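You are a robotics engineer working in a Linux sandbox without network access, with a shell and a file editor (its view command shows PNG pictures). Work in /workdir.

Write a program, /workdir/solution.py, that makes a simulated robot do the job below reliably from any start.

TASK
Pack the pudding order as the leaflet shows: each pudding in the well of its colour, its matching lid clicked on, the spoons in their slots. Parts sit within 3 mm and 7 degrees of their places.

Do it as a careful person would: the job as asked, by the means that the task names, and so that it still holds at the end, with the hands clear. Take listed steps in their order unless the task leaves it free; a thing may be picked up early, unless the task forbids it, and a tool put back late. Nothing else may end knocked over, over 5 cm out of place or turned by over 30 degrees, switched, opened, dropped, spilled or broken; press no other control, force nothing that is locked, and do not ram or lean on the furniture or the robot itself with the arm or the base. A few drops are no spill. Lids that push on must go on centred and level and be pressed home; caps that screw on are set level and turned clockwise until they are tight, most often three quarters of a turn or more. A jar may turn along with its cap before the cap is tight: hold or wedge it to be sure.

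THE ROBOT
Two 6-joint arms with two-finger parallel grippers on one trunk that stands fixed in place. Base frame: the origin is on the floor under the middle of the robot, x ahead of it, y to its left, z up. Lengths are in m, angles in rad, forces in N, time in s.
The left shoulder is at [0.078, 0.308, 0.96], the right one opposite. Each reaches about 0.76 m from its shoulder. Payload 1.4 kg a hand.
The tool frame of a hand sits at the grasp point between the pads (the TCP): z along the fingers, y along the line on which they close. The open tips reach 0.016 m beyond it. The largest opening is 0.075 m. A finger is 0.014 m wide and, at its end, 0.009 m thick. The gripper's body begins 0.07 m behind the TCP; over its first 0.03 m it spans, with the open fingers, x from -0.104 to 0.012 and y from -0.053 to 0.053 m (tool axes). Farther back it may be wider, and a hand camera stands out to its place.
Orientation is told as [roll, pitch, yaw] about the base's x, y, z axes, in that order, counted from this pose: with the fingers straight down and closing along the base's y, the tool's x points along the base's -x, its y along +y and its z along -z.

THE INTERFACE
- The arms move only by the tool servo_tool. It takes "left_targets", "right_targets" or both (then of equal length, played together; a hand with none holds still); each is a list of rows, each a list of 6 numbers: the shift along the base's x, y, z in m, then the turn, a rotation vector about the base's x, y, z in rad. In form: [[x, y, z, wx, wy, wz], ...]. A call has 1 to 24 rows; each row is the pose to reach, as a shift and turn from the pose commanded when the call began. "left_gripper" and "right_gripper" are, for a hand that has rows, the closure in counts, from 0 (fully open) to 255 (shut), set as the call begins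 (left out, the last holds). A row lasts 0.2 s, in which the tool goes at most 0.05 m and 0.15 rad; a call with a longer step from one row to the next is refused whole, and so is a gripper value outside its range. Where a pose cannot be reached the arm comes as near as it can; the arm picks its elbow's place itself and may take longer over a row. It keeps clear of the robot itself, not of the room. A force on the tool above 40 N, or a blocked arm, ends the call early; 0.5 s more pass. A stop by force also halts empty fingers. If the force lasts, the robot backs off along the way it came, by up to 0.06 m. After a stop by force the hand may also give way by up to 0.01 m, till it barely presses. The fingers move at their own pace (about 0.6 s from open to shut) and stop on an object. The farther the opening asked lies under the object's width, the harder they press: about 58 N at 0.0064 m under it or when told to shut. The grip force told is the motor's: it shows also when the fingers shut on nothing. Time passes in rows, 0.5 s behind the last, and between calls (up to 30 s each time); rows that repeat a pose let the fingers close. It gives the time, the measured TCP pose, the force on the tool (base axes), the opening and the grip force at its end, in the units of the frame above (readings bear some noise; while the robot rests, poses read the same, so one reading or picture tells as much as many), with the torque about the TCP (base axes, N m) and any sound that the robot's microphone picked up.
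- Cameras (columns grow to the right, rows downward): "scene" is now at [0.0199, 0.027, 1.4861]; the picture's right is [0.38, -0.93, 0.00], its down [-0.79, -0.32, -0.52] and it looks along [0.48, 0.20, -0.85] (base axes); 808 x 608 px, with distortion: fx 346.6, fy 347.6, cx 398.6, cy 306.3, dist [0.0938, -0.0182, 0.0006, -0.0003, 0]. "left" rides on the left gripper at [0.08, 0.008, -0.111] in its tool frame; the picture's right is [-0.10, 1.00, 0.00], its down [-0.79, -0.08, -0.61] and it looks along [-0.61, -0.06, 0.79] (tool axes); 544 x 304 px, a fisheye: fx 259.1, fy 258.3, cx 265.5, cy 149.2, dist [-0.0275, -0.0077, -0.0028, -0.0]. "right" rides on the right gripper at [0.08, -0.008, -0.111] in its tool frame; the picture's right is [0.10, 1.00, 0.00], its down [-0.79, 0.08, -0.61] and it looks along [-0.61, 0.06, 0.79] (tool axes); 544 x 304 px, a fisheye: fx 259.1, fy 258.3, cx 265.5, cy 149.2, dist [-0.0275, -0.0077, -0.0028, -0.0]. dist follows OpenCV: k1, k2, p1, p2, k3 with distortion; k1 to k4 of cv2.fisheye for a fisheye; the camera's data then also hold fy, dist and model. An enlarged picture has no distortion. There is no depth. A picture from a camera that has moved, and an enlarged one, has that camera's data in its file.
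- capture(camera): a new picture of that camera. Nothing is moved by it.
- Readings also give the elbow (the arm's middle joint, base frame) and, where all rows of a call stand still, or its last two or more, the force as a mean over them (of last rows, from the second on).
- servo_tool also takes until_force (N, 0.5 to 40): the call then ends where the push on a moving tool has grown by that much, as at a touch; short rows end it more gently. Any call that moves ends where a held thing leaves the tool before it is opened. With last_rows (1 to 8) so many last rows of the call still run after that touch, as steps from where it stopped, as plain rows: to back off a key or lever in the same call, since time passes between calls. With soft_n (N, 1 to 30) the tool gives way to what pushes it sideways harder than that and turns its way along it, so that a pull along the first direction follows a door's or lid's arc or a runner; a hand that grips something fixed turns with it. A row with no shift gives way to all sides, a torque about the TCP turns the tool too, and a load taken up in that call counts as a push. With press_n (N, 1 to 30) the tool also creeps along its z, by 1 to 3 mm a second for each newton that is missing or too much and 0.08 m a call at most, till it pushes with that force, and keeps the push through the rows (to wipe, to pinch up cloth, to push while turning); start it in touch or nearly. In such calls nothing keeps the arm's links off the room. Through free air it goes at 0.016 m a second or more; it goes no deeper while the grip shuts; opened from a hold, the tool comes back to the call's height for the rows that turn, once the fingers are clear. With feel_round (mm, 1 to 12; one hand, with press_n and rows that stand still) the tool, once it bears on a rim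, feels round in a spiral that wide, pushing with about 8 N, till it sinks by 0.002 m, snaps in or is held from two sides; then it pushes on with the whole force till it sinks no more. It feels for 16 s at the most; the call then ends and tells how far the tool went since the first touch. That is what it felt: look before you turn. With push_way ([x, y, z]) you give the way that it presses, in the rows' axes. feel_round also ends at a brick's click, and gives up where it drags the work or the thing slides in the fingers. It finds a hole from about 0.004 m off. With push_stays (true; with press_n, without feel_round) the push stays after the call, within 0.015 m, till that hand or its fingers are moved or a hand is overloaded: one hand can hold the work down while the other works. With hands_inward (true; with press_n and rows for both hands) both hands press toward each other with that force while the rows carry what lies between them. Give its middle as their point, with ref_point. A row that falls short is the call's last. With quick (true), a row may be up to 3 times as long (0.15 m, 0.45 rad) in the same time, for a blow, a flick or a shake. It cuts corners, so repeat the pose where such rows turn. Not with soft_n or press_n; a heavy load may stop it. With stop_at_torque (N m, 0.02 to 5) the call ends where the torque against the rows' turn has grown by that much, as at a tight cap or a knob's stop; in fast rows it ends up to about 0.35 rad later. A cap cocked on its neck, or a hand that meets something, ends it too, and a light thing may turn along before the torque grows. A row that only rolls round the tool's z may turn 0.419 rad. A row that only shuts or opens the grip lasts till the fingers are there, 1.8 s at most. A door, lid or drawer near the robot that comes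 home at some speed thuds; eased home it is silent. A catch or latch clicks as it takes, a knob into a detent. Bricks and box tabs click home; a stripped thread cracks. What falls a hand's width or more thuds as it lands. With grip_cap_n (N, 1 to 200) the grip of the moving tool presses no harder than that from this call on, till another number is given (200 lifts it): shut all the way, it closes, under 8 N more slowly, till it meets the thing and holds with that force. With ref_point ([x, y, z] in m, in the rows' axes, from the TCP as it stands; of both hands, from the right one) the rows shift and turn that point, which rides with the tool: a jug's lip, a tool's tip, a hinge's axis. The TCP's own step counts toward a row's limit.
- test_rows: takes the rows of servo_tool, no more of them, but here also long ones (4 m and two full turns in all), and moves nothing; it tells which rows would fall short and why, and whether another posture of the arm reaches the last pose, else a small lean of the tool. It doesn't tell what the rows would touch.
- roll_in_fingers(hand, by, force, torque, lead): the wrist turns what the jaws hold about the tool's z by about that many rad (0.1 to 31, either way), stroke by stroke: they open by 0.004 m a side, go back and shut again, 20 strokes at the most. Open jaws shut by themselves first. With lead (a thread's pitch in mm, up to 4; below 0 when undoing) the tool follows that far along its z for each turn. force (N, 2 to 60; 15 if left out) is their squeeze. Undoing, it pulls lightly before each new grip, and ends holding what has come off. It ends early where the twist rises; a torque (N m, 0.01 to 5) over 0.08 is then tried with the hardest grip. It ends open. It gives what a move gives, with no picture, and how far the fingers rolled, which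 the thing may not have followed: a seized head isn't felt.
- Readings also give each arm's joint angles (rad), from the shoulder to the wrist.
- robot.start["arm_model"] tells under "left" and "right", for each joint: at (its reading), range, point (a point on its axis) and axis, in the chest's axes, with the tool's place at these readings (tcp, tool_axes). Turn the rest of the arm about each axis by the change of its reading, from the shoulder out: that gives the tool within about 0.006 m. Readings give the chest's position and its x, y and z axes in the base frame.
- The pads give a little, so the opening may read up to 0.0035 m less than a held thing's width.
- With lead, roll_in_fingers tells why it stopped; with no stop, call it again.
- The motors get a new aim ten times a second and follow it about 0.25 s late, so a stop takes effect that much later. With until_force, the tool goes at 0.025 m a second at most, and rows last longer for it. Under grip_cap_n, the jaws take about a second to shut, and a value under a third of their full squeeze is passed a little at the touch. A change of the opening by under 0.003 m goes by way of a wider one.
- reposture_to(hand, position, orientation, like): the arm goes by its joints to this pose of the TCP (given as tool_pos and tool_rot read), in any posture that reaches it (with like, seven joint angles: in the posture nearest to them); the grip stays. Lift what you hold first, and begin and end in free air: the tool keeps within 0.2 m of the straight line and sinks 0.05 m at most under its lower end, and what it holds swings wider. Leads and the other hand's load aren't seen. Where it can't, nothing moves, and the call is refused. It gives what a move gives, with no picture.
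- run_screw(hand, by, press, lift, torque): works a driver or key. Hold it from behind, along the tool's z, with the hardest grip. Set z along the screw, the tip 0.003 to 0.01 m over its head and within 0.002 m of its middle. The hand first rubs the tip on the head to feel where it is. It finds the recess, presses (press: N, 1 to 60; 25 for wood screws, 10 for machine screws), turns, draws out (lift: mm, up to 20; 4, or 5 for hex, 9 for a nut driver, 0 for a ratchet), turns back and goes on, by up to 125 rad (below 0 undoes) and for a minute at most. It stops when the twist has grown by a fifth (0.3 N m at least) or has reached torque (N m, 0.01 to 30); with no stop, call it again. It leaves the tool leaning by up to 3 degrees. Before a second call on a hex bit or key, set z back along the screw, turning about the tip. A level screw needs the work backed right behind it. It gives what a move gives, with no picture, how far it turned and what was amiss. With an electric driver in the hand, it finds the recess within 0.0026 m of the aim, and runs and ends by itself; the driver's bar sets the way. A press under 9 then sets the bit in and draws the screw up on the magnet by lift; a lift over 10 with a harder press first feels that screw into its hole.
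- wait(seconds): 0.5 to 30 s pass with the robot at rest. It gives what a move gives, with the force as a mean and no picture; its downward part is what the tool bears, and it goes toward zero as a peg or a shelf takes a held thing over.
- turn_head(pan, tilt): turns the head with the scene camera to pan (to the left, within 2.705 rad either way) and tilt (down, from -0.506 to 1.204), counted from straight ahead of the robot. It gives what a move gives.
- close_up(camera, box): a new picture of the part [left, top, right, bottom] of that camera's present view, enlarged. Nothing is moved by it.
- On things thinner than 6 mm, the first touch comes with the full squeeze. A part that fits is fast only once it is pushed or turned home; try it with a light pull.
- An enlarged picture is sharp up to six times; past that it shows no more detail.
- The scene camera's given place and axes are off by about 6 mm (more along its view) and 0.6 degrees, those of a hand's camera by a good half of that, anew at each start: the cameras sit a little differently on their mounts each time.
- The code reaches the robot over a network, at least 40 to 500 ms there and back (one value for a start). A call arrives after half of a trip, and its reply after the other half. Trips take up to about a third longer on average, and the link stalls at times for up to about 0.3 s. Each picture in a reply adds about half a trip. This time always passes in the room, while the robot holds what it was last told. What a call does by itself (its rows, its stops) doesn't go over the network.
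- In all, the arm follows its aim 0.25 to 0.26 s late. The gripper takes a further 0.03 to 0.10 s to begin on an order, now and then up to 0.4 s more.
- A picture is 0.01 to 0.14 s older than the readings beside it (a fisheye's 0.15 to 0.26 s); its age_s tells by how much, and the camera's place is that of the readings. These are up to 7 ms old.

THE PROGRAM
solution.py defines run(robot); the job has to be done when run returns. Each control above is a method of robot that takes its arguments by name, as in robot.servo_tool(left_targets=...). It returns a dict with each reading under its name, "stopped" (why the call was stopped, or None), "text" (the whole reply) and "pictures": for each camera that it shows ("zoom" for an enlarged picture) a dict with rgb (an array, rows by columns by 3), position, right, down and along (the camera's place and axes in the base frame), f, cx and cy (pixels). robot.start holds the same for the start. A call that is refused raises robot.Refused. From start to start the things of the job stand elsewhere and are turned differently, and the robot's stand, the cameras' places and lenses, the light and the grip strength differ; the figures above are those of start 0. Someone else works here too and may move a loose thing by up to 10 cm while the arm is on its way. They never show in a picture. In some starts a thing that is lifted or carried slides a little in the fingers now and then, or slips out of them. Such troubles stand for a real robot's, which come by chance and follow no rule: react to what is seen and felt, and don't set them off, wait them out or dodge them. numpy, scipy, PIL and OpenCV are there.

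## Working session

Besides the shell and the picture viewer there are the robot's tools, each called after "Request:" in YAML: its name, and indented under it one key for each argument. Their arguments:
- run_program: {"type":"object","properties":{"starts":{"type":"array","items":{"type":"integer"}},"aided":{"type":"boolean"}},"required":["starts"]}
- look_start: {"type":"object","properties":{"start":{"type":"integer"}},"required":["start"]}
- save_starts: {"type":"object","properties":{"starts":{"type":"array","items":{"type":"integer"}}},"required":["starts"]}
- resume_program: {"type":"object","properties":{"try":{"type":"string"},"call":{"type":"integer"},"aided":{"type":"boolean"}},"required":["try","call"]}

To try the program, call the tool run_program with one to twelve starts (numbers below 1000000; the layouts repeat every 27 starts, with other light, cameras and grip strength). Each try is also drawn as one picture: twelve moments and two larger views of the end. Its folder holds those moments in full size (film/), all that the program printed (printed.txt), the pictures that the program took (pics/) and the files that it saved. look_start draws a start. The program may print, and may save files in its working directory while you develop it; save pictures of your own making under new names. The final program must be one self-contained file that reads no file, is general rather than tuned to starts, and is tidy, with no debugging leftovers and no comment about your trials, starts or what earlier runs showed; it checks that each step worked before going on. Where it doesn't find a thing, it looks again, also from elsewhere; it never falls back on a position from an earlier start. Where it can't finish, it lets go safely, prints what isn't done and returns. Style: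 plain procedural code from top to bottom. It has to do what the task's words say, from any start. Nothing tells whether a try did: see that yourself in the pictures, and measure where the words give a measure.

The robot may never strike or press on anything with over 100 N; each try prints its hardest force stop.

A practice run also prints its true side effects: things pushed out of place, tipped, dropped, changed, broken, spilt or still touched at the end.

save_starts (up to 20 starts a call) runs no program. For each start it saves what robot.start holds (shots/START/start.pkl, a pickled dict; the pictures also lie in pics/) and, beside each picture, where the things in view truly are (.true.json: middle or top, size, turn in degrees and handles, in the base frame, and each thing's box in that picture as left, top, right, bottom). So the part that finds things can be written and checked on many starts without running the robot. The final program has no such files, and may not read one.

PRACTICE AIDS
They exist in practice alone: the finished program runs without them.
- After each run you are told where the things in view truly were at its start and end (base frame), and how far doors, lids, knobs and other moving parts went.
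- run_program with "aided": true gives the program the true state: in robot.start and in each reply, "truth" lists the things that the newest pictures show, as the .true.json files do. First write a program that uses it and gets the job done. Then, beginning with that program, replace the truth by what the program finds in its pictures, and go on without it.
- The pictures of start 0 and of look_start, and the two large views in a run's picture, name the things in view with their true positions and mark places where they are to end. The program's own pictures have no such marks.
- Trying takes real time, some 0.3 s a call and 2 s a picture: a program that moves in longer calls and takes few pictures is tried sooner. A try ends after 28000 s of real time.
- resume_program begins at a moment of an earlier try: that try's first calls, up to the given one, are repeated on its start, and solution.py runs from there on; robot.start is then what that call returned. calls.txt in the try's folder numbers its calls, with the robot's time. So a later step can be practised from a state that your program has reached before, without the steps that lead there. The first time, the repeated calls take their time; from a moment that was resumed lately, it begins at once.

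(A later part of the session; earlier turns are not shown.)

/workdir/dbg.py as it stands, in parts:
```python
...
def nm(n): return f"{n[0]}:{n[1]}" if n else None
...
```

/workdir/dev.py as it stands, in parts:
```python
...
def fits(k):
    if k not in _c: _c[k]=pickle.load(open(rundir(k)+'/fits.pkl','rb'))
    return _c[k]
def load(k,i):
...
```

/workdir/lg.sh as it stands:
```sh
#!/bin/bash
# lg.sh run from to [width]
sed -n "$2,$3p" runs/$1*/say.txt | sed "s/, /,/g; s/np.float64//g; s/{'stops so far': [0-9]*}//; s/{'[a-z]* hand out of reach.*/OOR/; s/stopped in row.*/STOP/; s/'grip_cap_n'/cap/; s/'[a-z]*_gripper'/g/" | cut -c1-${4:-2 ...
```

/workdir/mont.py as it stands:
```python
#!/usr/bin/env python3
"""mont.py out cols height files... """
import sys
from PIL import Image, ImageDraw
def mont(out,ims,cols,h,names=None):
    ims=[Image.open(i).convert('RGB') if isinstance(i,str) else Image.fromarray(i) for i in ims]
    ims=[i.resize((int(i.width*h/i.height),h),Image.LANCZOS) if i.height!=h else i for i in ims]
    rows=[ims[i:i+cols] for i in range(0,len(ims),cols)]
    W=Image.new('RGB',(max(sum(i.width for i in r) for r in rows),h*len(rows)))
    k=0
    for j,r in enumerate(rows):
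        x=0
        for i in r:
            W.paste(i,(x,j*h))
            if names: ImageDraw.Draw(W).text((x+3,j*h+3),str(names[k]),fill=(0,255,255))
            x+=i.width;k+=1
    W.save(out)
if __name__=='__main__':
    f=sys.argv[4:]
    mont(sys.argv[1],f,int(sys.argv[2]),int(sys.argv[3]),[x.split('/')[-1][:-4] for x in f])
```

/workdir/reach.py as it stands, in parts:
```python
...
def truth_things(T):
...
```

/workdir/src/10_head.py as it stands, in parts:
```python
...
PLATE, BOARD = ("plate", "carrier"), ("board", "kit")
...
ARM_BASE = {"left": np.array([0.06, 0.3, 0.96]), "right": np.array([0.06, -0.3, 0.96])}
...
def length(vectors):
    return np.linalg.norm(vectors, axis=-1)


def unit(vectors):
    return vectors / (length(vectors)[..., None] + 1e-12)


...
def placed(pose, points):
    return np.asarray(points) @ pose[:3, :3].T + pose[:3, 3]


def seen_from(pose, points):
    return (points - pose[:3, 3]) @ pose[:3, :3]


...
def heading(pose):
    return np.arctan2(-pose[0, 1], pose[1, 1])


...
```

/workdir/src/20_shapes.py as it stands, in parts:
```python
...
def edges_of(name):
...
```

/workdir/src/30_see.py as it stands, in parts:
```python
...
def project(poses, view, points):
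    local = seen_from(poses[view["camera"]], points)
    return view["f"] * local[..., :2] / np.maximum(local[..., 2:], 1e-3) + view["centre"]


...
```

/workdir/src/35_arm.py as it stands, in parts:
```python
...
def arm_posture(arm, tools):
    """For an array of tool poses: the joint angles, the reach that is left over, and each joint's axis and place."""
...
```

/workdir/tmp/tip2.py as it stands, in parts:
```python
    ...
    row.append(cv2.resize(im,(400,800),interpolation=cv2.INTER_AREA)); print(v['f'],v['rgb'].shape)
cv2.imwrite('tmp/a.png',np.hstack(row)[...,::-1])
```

```bash
cd /workdir; cat > tmp/m.py <<'EOF'
import sys; sys.path.insert(0,'.')
from dev import *
import re
M=pickle.load(open('runs/020_start55/map.pkl','rb'))
for arm,az,z,tilt,yaw,goals,rep in M:
    t=rep.get(arm+' hand would fall short')
    if not t: print(az,z,tilt,'free'); continue
    rows=[int(x) for x in re.findall(r'\d+',t.split('(')[0])]; why=t.split(': ')[1][:22]
    if 'meet' in why:
        g=goals[rows[0]-2]; cam=placed(g,[0.08,-0.008,-0.111])-ARM_BASE[arm]; po=arm_posture(arm,g[None])
        print(az,z,tilt,'rad ok',round(0.34-0.01*(rows[0]-2),2),'cam',np.round([length(cam[:2]),cam[2]],3),'joints',np.round(po['joints'][0],2)[1:4])
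    elif az==0: print(az,z,tilt,rows[0],rows[-1],why)
EOF
python3 tmp/m.py | grep -v free
```

```text
0 0.8 -25 rad ok 0.12 cam [ 0.095 -0.026] joints [0.38 2.4  0.81]
0 0.8 0 rad ok 0.16 cam [ 0.08  -0.049] joints [0.04 2.58 0.51]
0 0.8 20 rad ok 0.18 cam [ 0.067 -0.083] joints [-0.23  2.82  0.21]
0 0.8 35 rad ok 0.26 cam [ 0.131 -0.115] joints [-0.05  2.79 -0.21]
0 0.8 50 rad ok 0.27 cam [ 0.134 -0.15 ] joints [ 0.02  3.   -0.75]
0 0.8 70 1 24 joint 4 at its end (1 
0 0.86 -25 rad ok 0.12 cam [0.095 0.034] joints [0.18 2.32 1.08]
0 0.86 0 rad ok 0.17 cam [0.09  0.011] joints [-0.1   2.42  0.82]
0 0.86 20 rad ok 0.21 cam [ 0.097 -0.023] joints [-0.29  2.57  0.52]
0 0.86 35 rad ok 0.21 cam [ 0.081 -0.055] joints [-0.57  2.79  0.31]
0 0.86 50 rad ok 0.21 cam [ 0.074 -0.09 ] joints [-0.89  3.02  0.14]
0 0.86 70 5 24 joint 3 at its end (1 
0 0.9 -25 1 4 joint 4 at its end (1 
0 0.9 0 rad ok 0.16 cam [0.08  0.051] joints [-0.21  2.34  1.02]
0 0.9 20 rad ok 0.2 cam [0.087 0.017] joints [-0.41  2.47  0.74]
0 0.9 35 rad ok 0.22 cam [ 0.091 -0.015] joints [-0.59  2.63  0.49]
0 0.9 50 rad ok 0.22 cam [ 0.084 -0.05 ] joints [-0.89  2.85  0.3 ]
0 0.9 70 8 24 joint 3 at its end (1 
0 0.93 -25 1 8 joint 4 at its end (1 
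0 0.93 0 rad ok 0.12 cam [0.041 0.081] joints [-0.41  2.35  1.2 ]
0 0.93 20 rad ok 0.18 cam [0.067 0.047] joints [-0.52  2.41  0.91]
0 0.93 35 rad ok 0.22 cam [0.091 0.015] joints [-0.62  2.52  0.63]
0 0.93 50 rad ok 0.23 cam [ 0.094 -0.02 ] joints [-0.84  2.72  0.39]
0 0.93 70 15 24 joint 2 at its end (1 
0 0.96 -25 1 16 joint 4 at its end (1 
0 0.96 20 rad ok 0.14 cam [0.028 0.077] joints [-0.7   2.36  1.14]
0 0.96 35 rad ok 0.2 cam [0.071 0.045] joints [-0.71  2.44  0.81]
0 0.96 50 rad ok 0.23 cam [0.094 0.01 ] joints [-0.84  2.61  0.51]
0 0.96 70 rad ok 0.22 cam [ 0.089 -0.037] joints [-1.32  2.9   0.34]
0 1.0 -25 1 24 joint 4 at its end (1 
0 1.0 50 rad ok 0.2 cam [0.064 0.05 ] joints [-0.96  2.46  0.76]
0 1.0 70 rad ok 0.23 cam [0.099 0.003] joints [-1.18  2.74  0.36]
-40 0.8 -25 rad ok 0.18 cam [ 0.155 -0.026] joints [0.53 2.12 0.92]
-40 0.8 0 rad ok 0.17 cam [ 0.09  -0.049] joints [0.08 2.55 0.52]
-40 0.8 20 rad ok 0.2 cam [ 0.087 -0.083] joints [-0.14  2.75  0.18]
-40 0.8 35 rad ok 0.31 cam [ 0.181 -0.115] joints [ 0.13  2.59 -0.2 ]
-40 0.8 50 rad ok 0.31 cam [ 0.174 -0.15 ] joints [ 0.15  2.84 -0.72]
-40 0.8 70 rad ok 0.35 cam [ 0.023 -0.197] joints [0.73 3.04 0.59]
-40 0.86 -25 rad ok 0.18 cam [0.155 0.034] joints [0.37 2.06 1.15]
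-40 0.86 0 rad ok 0.17 cam [0.09  0.011] joints [-0.1   2.42  0.82]
-40 0.86 20 rad ok 0.21 cam [ 0.097 -0.023] joints [-0.29  2.57  0.52]
-40 0.86 35 rad ok 0.21 cam [ 0.081 -0.055] joints [-0.57  2.79  0.31]
-40 0.86 50 rad ok 0.23 cam [ 0.094 -0.09 ] joints [-0.7   2.98 -0.01]
-40 0.9 0 rad ok 0.16 cam [0.08  0.051] joints [-0.21  2.34  1.02]
-40 0.9 20 rad ok 0.2 cam [0.087 0.017] joints [-0.41  2.47  0.74]
-40 0.9 35 rad ok 0.22 cam [ 0.091 -0.015] joints [-0.59  2.63  0.49]
-40 0.9 50 rad ok 0.22 cam [ 0.084 -0.05 ] joints [-0.89  2.85  0.3 ]
-40 0.9 70 rad ok 0.31 cam [ 0.179 -0.097] joints [-0.36  2.99 -0.71]
-40 0.93 0 rad ok 0.12 cam [0.041 0.081] joints [-0.41  2.35  1.2 ]
-40 0.93 20 rad ok 0.18 cam [0.067 0.047] joints [-0.52  2.41  0.91]
-40 0.93 35 rad ok 0.22 cam [0.091 0.015] joints [-0.62  2.52  0.63]
-40 0.93 50 rad ok 0.23 cam [ 0.094 -0.02 ] joints [-0.84  2.72  0.39]
-40 0.93 70 rad ok 0.22 cam [ 0.089 -0.067] joints [-1.38  3.02  0.28]
-40 0.96 20 rad ok 0.14 cam [0.028 0.077] joints [-0.7   2.36  1.14]
-40 0.96 35 rad ok 0.2 cam [0.071 0.045] joints [-0.71  2.44  0.81]
-40 0.96 50 rad ok 0.23 cam [0.094 0.01 ] joints [-0.84  2.61  0.51]
-40 0.96 70 rad ok 0.22 cam [ 0.089 -0.037] joints [-1.32  2.9   0.34]
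-40 1.0 50 rad ok 0.2 cam [0.064 0.05 ] joints [-0.96  2.46  0.76]
-40 1.0 70 rad ok 0.23 cam [0.099 0.003] joints [-1.18  2.74  0.36]
-75 0.8 -25 rad ok 0.16 cam [ 0.135 -0.026] joints [0.48 2.22 0.88]
-75 0.8 0 rad ok 0.17 cam [ 0.09  -0.049] joints [0.08 2.55 0.52]
-75 0.8 20 rad ok 0.24 cam [ 0.127 -0.083] joints [0.02 2.6  0.17]
-75 0.8 35 rad ok 0.35 cam [ 0.021 -0.115] joints [-1.45  3.14  0.84]
-75 0.8 50 rad ok 0.35 cam [ 0.028 -0.15 ] joints [-2.44  3.11  1.6 ]
-75 0.8 70 rad ok 0.35 cam [ 0.023 -0.197] joints [0.73 3.04 0.59]
-75 0.86 -25 rad ok 0.17 cam [0.145 0.034] joints [0.34 2.11 1.13]
-75 0.86 0 rad ok 0.17 cam [0.09  0.011] joints [-0.1   2.42  0.82]
-75 0.86 20 rad ok 0.21 cam [ 0.097 -0.023] joints [-0.29  2.57  0.52]
-75 0.86 35 rad ok 0.22 cam [ 0.091 -0.055] joints [-0.51  2.77  0.28]
-75 0.86 50 rad ok 0.35 cam [ 0.028 -0.09 ] joints [-1.89  2.96  1.21]
-75 0.86 70 rad ok 0.35 cam [ 0.023 -0.137] joints [0.02 3.06 1.29]
-75 0.9 0 rad ok 0.16 cam [0.08  0.051] joints [-0.21  2.34  1.02]
-75 0.9 20 rad ok 0.2 cam [0.087 0.017] joints [-0.41  2.47  0.74]
-75 0.9 35 rad ok 0.22 cam [ 0.091 -0.015] joints [-0.59  2.63  0.49]
-75 0.9 50 rad ok 0.23 cam [ 0.094 -0.05 ] joints [-0.81  2.84  0.25]
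-75 0.9 70 rad ok 0.35 cam [ 0.023 -0.097] joints [-0.36  2.98  1.73]
-75 0.93 0 rad ok 0.12 cam [0.041 0.081] joints [-0.41  2.35  1.2 ]
-75 0.93 20 rad ok 0.18 cam [0.067 0.047] joints [-0.52  2.41  0.91]
-75 0.93 35 rad ok 0.22 cam [0.091 0.015] joints [-0.62  2.52  0.63]
-75 0.93 50 rad ok 0.23 cam [ 0.094 -0.02 ] joints [-0.84  2.72  0.39]
-75 0.93 70 rad ok 0.35 cam [ 0.023 -0.067] joints [-0.53  2.9   1.99]
-75 0.96 20 rad ok 0.14 cam [0.028 0.077] joints [-0.7   2.36  1.14]
-75 0.96 35 rad ok 0.2 cam [0.071 0.045] joints [-0.71  2.44  0.81]
-75 0.96 50 rad ok 0.23 cam [0.094 0.01 ] joints [-0.84  2.61  0.51]
-75 0.96 70 rad ok 0.22 cam [ 0.089 -0.037] joints [-1.32  2.9   0.34]
-75 1.0 50 rad ok 0.2 cam [0.064 0.05 ] joints [-0.96  2.46  0.76]
-75 1.0 70 rad ok 0.23 cam [0.099 0.003] joints [-1.18  2.74  0.36]
```

```bash
cd /workdir; cat > tmp/m.py <<'EOF'
import sys; sys.path.insert(0,'.')
from reach import *
for s in range(27):
    T=json.load(open(f'shots/{s}/pics/000_scene.true.json'))['things']; P=truth_things(T); S=pickle.load(open(f'shots/{s}/start.pkl','rb'))
    hi=[(t['name'][:14],np.round(seen_from(P[BOARD],np.array(t['centre'])),2).tolist(),round(t['centre'][2]-t['size'][2]/2,3)) for t in T if t['centre'][2]>0.9]
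    print(s,round(np.degrees(heading(P[BOARD]))),np.round(P[BOARD][:2,3],3),'L',S['left_tool_pos'],'R',S['right_tool_pos'],hi[:2])
EOF
python3 tmp/m.py
```

```text
0 0 [0.33 0.21] L [0.3155, 0.4392, 0.9666] R [0.315, -0.3501, 0.9602] []
1 -45 [ 0.417 -0.05 ] L [0.2869, 0.4231, 0.966] R [0.3373, -0.2049, 0.9667] [('slim battery p', [0.28, -0.18, 0.6], 1.293)]
2 0 [0.43 0.01] L [0.2644, 0.4618, 1.0081] R [0.2611, -0.4666, 0.9962] []
3 -45 [ 0.453 -0.014] L [0.2689, 0.4506, 1.018] R [0.2953, -0.1544, 0.9669] []
4 0 [0.38 0.06] L [0.2769, 0.1874, 1.0218] R [0.3135, -0.1169, 0.9668] []
5 0 [0.43 0.01] L [0.3363, 0.2065, 0.9675] R [0.2761, -0.4453, 0.9655] []
6 -45 [ 0.453 -0.085] L [0.2858, 0.4268, 0.966] R [0.3262, -0.2225, 0.9672] []
7 -45 [ 0.417 -0.12 ] L [0.2965, 0.4025, 0.9652] R [0.3288, -0.2178, 0.9668] []
8 0 [0.33 0.31] L [0.3035, 0.3162, 0.9672] R [0.2714, 0.0083, 0.967] []
9 -45 [ 0.382 -0.085] L [0.2895, 0.4206, 0.965] R [0.3367, -0.2597, 0.9673] []
10 0 [0.33 0.36] L [0.1578, 0.5405, 1.0262] R [0.2712, 0.0232, 0.966] []
11 0 [0.38 0.06] L [0.2526, 0.4721, 0.9655] R [0.2701, -0.4532, 1.018] []
12 -45 [0.523 0.056] L [0.3063, 0.1303, 0.9673] R [0.3438, -0.1934, 0.9668] []
13 0 [0.38 0.06] L [0.3, 0.1443, 0.9669] R [0.2792, -0.4334, 0.9602] []
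14 -45 [ 0.453 -0.085] L [0.3166, 0.1013, 0.9677] R [0.3117, -0.121, 1.0011] []
15 0 [0.33 0.26] L [0.29, 0.4267, 0.9671] R [0.3149, -0.3475, 0.9602] []
16 0 [0.33 0.01] L [0.3115, 0.119, 0.9677] R [0.2584, -0.4727, 0.9658] []
17 0 [0.33 0.26] L [0.2988, 0.4314, 0.967] R [0.3152, -0.3483, 0.9612] []
18 -45 [ 0.453 -0.014] L [0.3127, 0.1181, 0.9662] R [0.2595, -0.0829, 0.9945] []
19 -45 [ 0.453 -0.014] L [0.2664, 0.062, 0.9676] R [0.3148, -0.2375, 1.0154] [('slim battery p', [0.28, -0.24, 0.6], 1.293), ('slim battery p', [0.28, -0.29, 0.6], 1.293)]
20 -45 [ 0.417 -0.05 ] L [0.2766, 0.4396, 0.9643] R [0.2778, -0.1856, 1.0266] [('slim battery p', [0.28, -0.18, 0.6], 1.293), ('slim battery p', [0.28, -0.24, 0.6], 1.293)]
21 0 [0.33 0.26] L [0.3113, 0.3299, 1.0042] R [0.3158, -0.3478, 0.9602] []
22 0 [0.33 0.31] L [0.1574, 0.5423, 1.0275] R [0.2713, 0.032, 0.9654] []
23 0 [ 0.38 -0.04] L [0.3181, 0.099, 0.9675] R [0.2595, -0.4629, 1.0027] []
24 0 [ 0.38 -0.04] L [0.3084, 0.1244, 0.9671] R [0.3153, -0.1076, 0.9665] []
25 0 [0.43 0.01] L [0.3163, 0.1032, 0.9675] R [0.2622, -0.462, 0.9643] []
26 0 [ 0.38 -0.04] L [0.3225, 0.0893, 0.9668] R [0.2567, -0.4715, 0.9677] []
```

```bash
cd /workdir; export OMP_NUM_THREADS=1 OPENBLAS_NUM_THREADS=1; cat > tmp/sp.py <<'EOF'
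import sys; sys.path.insert(0,'.')
from dev import *
ims=[];nm=[]
for k in sys.argv[1:]:
    F=fits(k); got=0; last=None
    for i,r in enumerate(F):
        held=[n for n,h in r['holder'].items() if h and h[0]=='hand' and n[0]=='spoon']
        if not held or len(r['views'])<2 or held[0]==last: continue
        if i+1<len(F) and F[i+1]['call']==r['call']: continue
        r=load(k,i); n=held[0]; last=n; P=r['out']; v=r['views'][1]
        y,z=np.meshgrid(np.arange(-0.016,0.016,0.0001),np.arange(0.1,-0.03,-0.0001))
        px=project(P,v,placed(P[n],np.dstack([0*y,y,z]))).astype('f4')
        im=cv2.remap(v['rgb'],px[...,0],px[...,1],cv2.INTER_CUBIC)
        im=np.clip(im*(200/np.percentile(im,98)),0,255).astype('u1')
        e=edges_of(n)[:,0]
        for q in e[::2]: cv2.circle(im,(int((q[1]+0.016)/0.0001),int((0.1-q[2])/0.0001)),1,(0,255,255),-1)
        d=unit(seen_from(P[n],P[v['camera']][:3,3])); print(k,i,np.round(d,2))
        ims.append(im); nm.append(f'{k}:{i}'); got+=1
        if got==2: break
mont('tmp/a.png',ims,8,1000,nm)
EOF
python3 tmp/sp.py 18.58 18.59 18.65 19.57 && echo ok
```

```text
18.58 73 [0.52 0.09 0.85]
18.58 79 [-0.53  0.04  0.85]
18.59 71 [-0.59  0.03  0.81]
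18.59 77 [ 0.59 -0.06  0.81]
18.65 90 [0.61 0.09 0.79]
18.65 95 [0.54 0.06 0.84]
19.57 75 [-0.44 -0.42  0.8 ]
19.57 79 [-0.47 -0.37  0.8 ]
ok
```

View /workdir/tmp/a.png

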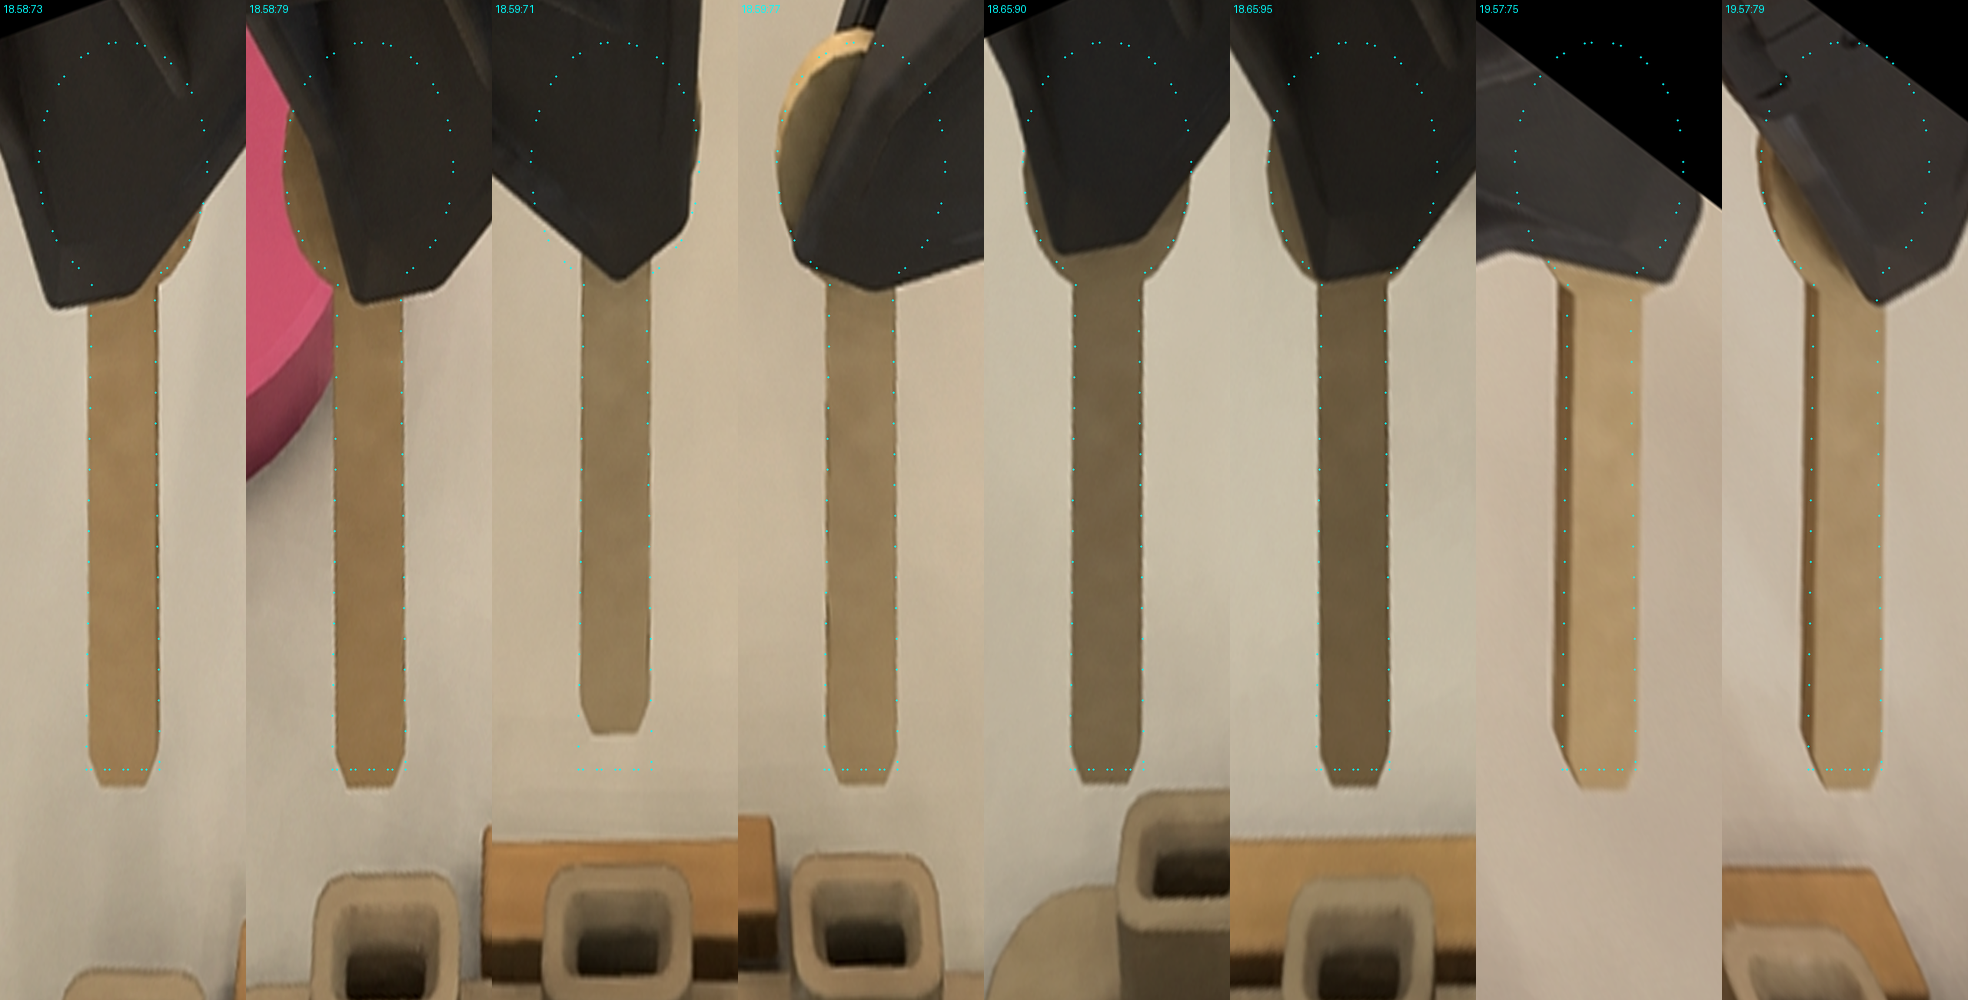

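```bash
cd /workdir; cat putstat.py; python3 putstat.py spoon 019 | cut -c1-220 | head -70
```

```text
import sys,re,glob,numpy as np
kind=sys.argv[1]
for f in sorted(sum([glob.glob(f'runs/{a}*/say.txt') for a in sys.argv[2:]],[])):
    L=open(f).read().split('\n'); out=[]
    for i,l in enumerate(L):
        m=re.search(rf'PUT {kind}\S+ (\w) (\d+) (\S+) spin (\S+) cost \S+ (\S+)',l)
        if not m: continue
        yaw=np.radians(float(m[4])); fw=np.array([np.cos(yaw),np.sin(yaw)]); sd=np.array([-fw[1],fw[0]]); s=f"{m[1]}{m[2]}{'E' if m[3]=='0.022' else ''}"
        for j in range(i+1,len(L)):
            if re.search('PUT|SEAT|SURVEY',L[j]): break
            if 'homed' in L[j] and 'cmd' in L[j+1]:
                h=np.array(eval(re.search(r'homed (\[.*?\])',L[j])[1])); c,ms=[np.array(eval(x)) for x in re.findall(r'(?:cmd|miss) (\[.*?\])',L[j+1])]
                s+=f" [{h[:2]@fw:.1f},{h[:2]@sd:.1f}|{ms[:2]@fw:.1f},{ms[:2]@sd:.1f},{ms[2]:.0f}]"
        out.append(s)
    print(f[5:16],'; '.join(out))
019_start55 r10 [0.1,-0.4|1.0,-0.6,5]; r50 [0.5,-0.6|8.5,-2.3,15] [0.3,0.4|1.0,-0.3,0]; r65 [0.6,0.1|1.3,-0.4,3]
019_start57 r65 [-0.1,-0.3|1.6,0.1,2]; r30 [0.1,-0.1|0.1,-0.1,4]; l60E [0.1,0.4|0.1,0.9,0]; r20 [0.6,0.6|0.2,0.1,1]
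019_start60 r50 [0.8,-0.3|1.8,-1.0,2]; r65 [0.0,1.1|0.3,-1.1,-0]; r10 [0.9,0.5|-0.5,-0.8,-1]; r20 [-0.2,-0.4|-0.5,-0.2,0]
019_start61 r40 [0.9,-0.5|-0.1,0.7,-0]; r58 [-0.1,0.4|0.1,0.4,1]; r10 [-0.6,0.0|0.9,0.3,2]; r20 [0.2,-0.2|1.1,0.9,4]
019_start63 r10 [-0.1,-0.4|0.7,0.6,1]; r10 [-0.7,0.4|0.4,0.8,2]; r50 [-0.1,-0.6|10.5,-2.2,18] [0.6,0.6|2.8,-2.4,4]; r40 [0.2,-0.9|10.8,-1.3,17]
019_start66 l70E [0.4,0.3|0.6,1.1,1]; r40 [1.0,-0.0|0.9,-0.1,1]; r30 [0.4,-0.4|0.9,1.5,0]
019_start68 r50 [-0.2,-0.5|0.8,0.4,2]; r65 [-0.5,0.8|-1.0,-0.6,-1]; r20 [0.6,-0.1|1.5,0.1,2]; r20 [-0.3,-0.4|-0.7,0.6,2]
019_start72 r58 [-0.1,0.4|6.3,-1.9,17] [0.1,-0.2|1.3,-0.6,0]; r77 [0.4,0.8|4.4,-0.2,17]; r77 [0.5,-0.1|4.4,-2.9,18] [0.1,0.3|-2.0,1.8,-3]; r10 [0.7,-0.7|1.2,0.1,-0]; r20 [0.2,0.1|0.3,0.1,5]
019_start73 r58 [-0.6,0.3|0.8,-0.5,1]; r77 [-0.4,0.8|4.6,-0.9,18] [-0.5,0.6|-0.5,-0.5,-0]; r10 [0.4,0.0|2.0,0.4,7]; r30 [-0.2,0.7|1.1,-0.1,1]
019_start74 
```

```bash
cd /workdir; n=$(grep -n "PUT spoon" runs/019_start55/say.txt | sed -n 2p | cut -d: -f1); ./lg.sh 019_start55 $n $((n+26)) 250; echo; n=$(grep -n "PUT spoon" runs/019_start68/say.txt | sed -n 1p | cut -d: -f1); ./lg.sh 019_start68 $n $((n+14)) 250
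```

```text
[45 161] PUT spoon:1 r 50 0.003 spin 45.6 cost 0.1 slot:2
[46 165]   servo r 17 cmd [-169.0,-109.3,3.2] [-0.2,0.0,1.3] miss [2.1,1.9,9.2] [-0.0,-0.4,-0.2] F [-0.1,-0.4,1.5] w 1.9 17.7   
[48 165] LOOK fit56 r slot:2 ok hand [-0.4,0.5,-0.2] [0.1,-0.0,0.4] bias [-6.9,-4.1,-3.4] [-0.2,1.9,-2.2]  target [0.0,0.0,0.0] [0.0,0.0,0.0] inhand [-1.9,-0.4,-1.6] [0.2,-0.4,-0.3] fix [0.95,0.96] r/cucoc=0.93 r/sp3=0.98 r/sp1=0.91 s/sp3=0.95 s/sp1=
[49 170]   servo r 4 cmd [-0.9,-3.3,-26.9] [-0.1,1.0,-0.2] miss [-0.4,-1.8,-1.7] [0.0,-0.2,0.1] F [-2.9,-0.3,-0.4] w 1.9 18.0   
[50 171]   servo r 2 cmd [0.3,1.4,-1.0] [-0.0,0.1,-0.1] miss [-0.7,-0.5,-1.2] [-0.1,0.0,0.2] F [-0.3,0.5,0.6] w 1.9 18.3   
[51 172]   servo r 2 cmd [0.7,0.7,0.7] [0.0,0.0,-0.1] miss [-0.7,0.2,-0.6] [0.0,-0.0,0.2] F [-0.8,-1.8,-0.5] w 1.9 18.2   
[51 172]  homed [0.8,-0.1,0.8] in 2
[52 174]   servo r 5 cmd [0.6,-0.0,-25.0] [0.0,0.0,0.0] miss [7.6,4.5,15.4] [1.4,-1.8,0.3] F [-2.1,-0.6,6.1] w 2.0 18.2   
[53 175]   servo r 2 cmd [-1.4,-1.4,-9.6] [0.0,0.0,0.0] miss [3.9,3.1,3.4] [0.8,-1.0,0.5] F [-1.0,-0.3,1.6] w 2.0 18.1   
[54 176]   servo r 2 cmd [-1.4,-1.4,-6.2] [0.0,0.0,0.0] miss [-1.8,-0.9,-1.2] [-0.4,0.3,-0.4] F [-0.7,-0.3,4.2] w 2.0 18.0   
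[55 178]   servo r 2 cmd [-1.4,-1.4,-7.4] [0.0,0.0,0.0] miss [3.2,2.2,6.2] [0.6,-1.0,0.3] F [-3.5,-0.8,6.2] w 2.0 17.9   
[56 179]   servo r 4 cmd [0.0,0.0,23.8] [0.0,0.0,0.0] miss [-4.8,-3.1,-17.6] [-1.1,1.4,-0.2] F [1.5,1.6,-1.5] w 2.0 18.0   
[57 181]   servo r 3 cmd [-0.1,-0.0,20.0] [0.0,-0.0,-0.0] miss [-5.0,-2.5,-5.3] [-0.6,1.3,-0.1] F [0.8,-0.4,-1.0] w 2.0 17.8   
[58 182]   servo r 4 cmd [4.8,2.4,29.3] [0.6,-1.3,0.1] miss [-3.5,-2.0,-5.3] [-0.5,1.2,-0.4] F [-0.1,-0.2,-0.6] w 2.0 17.9   
[60 182] LOOK fit59 r slot:2 ok hand [-1.9,-4.1,-1.2] [0.4,-0.1,0.5] bias [-8.2,-7.9,-4.4] [0.0,1.9,-1.5]  target [0.0,0.0,0.0] [0.0,0.0,0.0] inhand [3.3,0.6,-0.5] [-0.2,7.4,-0.2] fix [0.59,0.49] r/cucoc=0.92 r/sp3=0.92 r/sp1=1.00 s/sp3=0.33 s/sp1=0.
[61 190]   servo r 2 cmd [-3.5,-2.6,-2.8] [4.1,-4.3,-1.2] miss [1.4,-1.1,-0.0] [-0.5,-0.2,-0.3] F [1.5,0.6,-0.6] w 2.0 17.8   
[63 190] LOOK fit62 r slot:2 ok hand [-1.1,0.6,-1.0] [0.4,-0.1,0.2] bias [-9.1,-7.3,-5.3] [0.7,2.0,-1.3]  target [0.0,0.0,0.0] [0.0,0.0,0.0] inhand [0.1,0.0,-0.2] [0.0,0.7,0.1] fix [0.6,0.49] r/cucoc=0.93 r/sp3=1.00 r/sp1=0.97 s/sp3=0.37 s/sp1=0.78
[64 199]   servo r 3 cmd [-0.6,-0.9,-14.2] [0.6,-0.2,0.2] miss [1.7,-1.3,3.3] [0.3,-0.1,0.2] F [-0.2,1.3,0.8] w 2.0 17.8   
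[65 200]   servo r 2 cmd [-1.4,0.9,-5.0] [-0.2,0.1,-0.1] miss [-0.7,-0.6,0.9] [0.2,-0.3,-0.0] F [0.2,-0.4,0.3] w 2.0 17.7   
[65 200]  homed [-0.1,0.5,-2.3] in 1
[66 202]   servo r 5 cmd [-0.1,0.4,-25.0] [0.0,0.0,0.0] miss [0.9,0.5,0.0] [0.0,-0.1,-0.1] F [0.3,0.1,1.5] w 2.0 18.0   
[67 204]   servo r 4 cmd [-0.6,-0.3,-20.6] [0.0,0.0,0.0] miss [3.6,1.6,10.4] [0.6,-1.6,0.3] F [-4.8,-1.7,6.5] w 2.0 17.7   
[68 205]   servo r 2 cmd [0.0,0.0,10.4] [0.0,0.0,0.0] miss [-0.6,-0.2,-9.4] [-0.1,0.5,-0.0] F [0.2,-0.3,0.2] w 2.0 17.5   
[69 206]   servo r 1 cmd [0.0,0.0,0.0] [0.0,0.0,0.0] miss [-1.6,-0.8,-2.1] [-0.1,0.7,-0.0] F [0.8,0.0,-1.6] w 15.0 0.2 {cap: 200,g: 204}  
[70 208]   servo r 5 cmd [-0.4,-0.0,50.5] [-0.0,0.0,-0.0] miss [-3.5,-1.4,-4.5] [-0.3,1.0,0.1] F [0.4,0.3,-0.7] w 15.0 0.1   
[72 208] LOOK fit65 r spoon:1 ok hand [-1.3,-0.0,-1.3] [0.2,-0.3,-0.8] bias [-10.4,-7.3,-6.6] [0.9,1.7,-2.1]  target [0.5,-0.6,-0.4] [-1.2,-1.0,-0.8] fix [0.6,0.8] r/cucoc=0.93 r/sp1=0.91 r/sp3=0.87 s/sp1=0.94 s/sp3=0.86
[72 208]  SEAT spoon:1 slot:2 [-0.3,0.4,-0.5] 1.7 True

[22 100] PUT spoon:1 r 50 0.003 spin 45.1 cost 0.1 slot:2
[23 103]   servo r 13 cmd [-170.8,-111.4,-0.3] [-0.4,-0.3,1.0] miss [-0.6,3.4,9.2] [0.6,-0.7,-0.1] F [0.2,0.0,0.4] w 1.9 31.1   
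[25 103] LOOK fit58 r slot:2 ok hand [1.6,2.4,2.0] [0.1,-0.2,0.5] bias [7.6,-0.5,-8.5] [-1.6,1.6,1.0]  target [0.0,0.0,0.0] [0.0,0.0,0.0] inhand [-5.9,-0.1,-1.3] [-0.2,-0.7,-0.3] fix [0.88,0.93] r/cuman=0.76 r/liman=0.66 r/sp1=0.88 s/liber=0.93 s/sp1
[26 108]   servo r 5 cmd [-1.9,-7.6,-31.3] [-1.1,1.5,-0.7] miss [0.1,-1.6,-2.8] [0.1,0.0,0.4] F [-1.6,0.4,0.2] w 1.9 30.8   
[27 109]   servo r 2 cmd [-0.1,1.2,-0.2] [-0.1,-0.0,-0.3] miss [0.4,-1.3,-0.1] [-0.4,-0.0,-0.2] F [0.4,0.3,0.8] w 1.9 31.8   
[28 110]   servo r 2 cmd [-0.3,1.5,0.1] [0.2,0.0,0.0] miss [-0.3,0.8,-0.4] [0.1,0.0,0.0] F [4.1,1.0,-0.3] w 1.9 31.0   
[28 110]  homed [0.2,-0.5,0.4] in 2
[29 111]   servo r 5 cmd [0.1,-0.3,-25.0] [0.0,0.0,0.0] miss [0.3,0.8,1.7] [0.1,-0.2,-0.0] F [1.2,-0.8,1.4] w 1.9 31.1   
[30 113]   servo r 4 cmd [-0.2,-0.7,-19.3] [0.0,0.0,0.0] miss [1.8,0.4,9.1] [0.5,-0.7,0.2] F [-3.4,-1.6,7.1] w 1.9 31.2   
[31 114]   servo r 2 cmd [0.0,0.0,10.8] [0.0,0.0,0.0] miss [0.3,-0.4,-9.5] [-0.0,0.1,-0.1] F [-1.0,0.2,-0.3] w 1.9 31.1   
[32 115]   servo r 1 cmd [0.0,0.0,0.0] [0.0,0.0,0.0] miss [-1.9,-0.6,-1.3] [-0.2,0.7,-0.1] F [-0.3,-0.7,0.3] w 15.1 0.0 {cap: 200,g: 204}  
[33 116]   servo r 5 cmd [-0.4,-0.2,50.0] [-0.0,0.0,-0.0] miss [-1.7,-0.1,-3.6] [-0.1,0.6,0.0] F [2.3,-0.1,-1.1] w 15.1 0.2   
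[35 116] LOOK fit59 r spoon:1 ok hand [-1.5,-1.5,-0.9] [-0.0,0.0,-0.4] bias [5.7,-2.0,-9.1] [-1.6,1.7,0.7]  target [0.7,-0.2,-0.1] [-2.1,-1.5,-0.2] fix [0.9,0.93] r/cuman=0.86 r/liman=0.77 r/sp1=0.98 s/liber=0.79 s/sp1=0.84
[35 116]  SEAT spoon:1 slot:2 [-0.6,1.5,-0.2] 2.7 True
[36 124]   servo r 21 cmd [-349.5,-315.3,101.6] [9.7,46.7,-104.4] miss [1.9,-1.0,-0.2] [-0.3,-0.4,-0.3] F [-0.9,3.1,-3.4] w 15.1 0.0   
```

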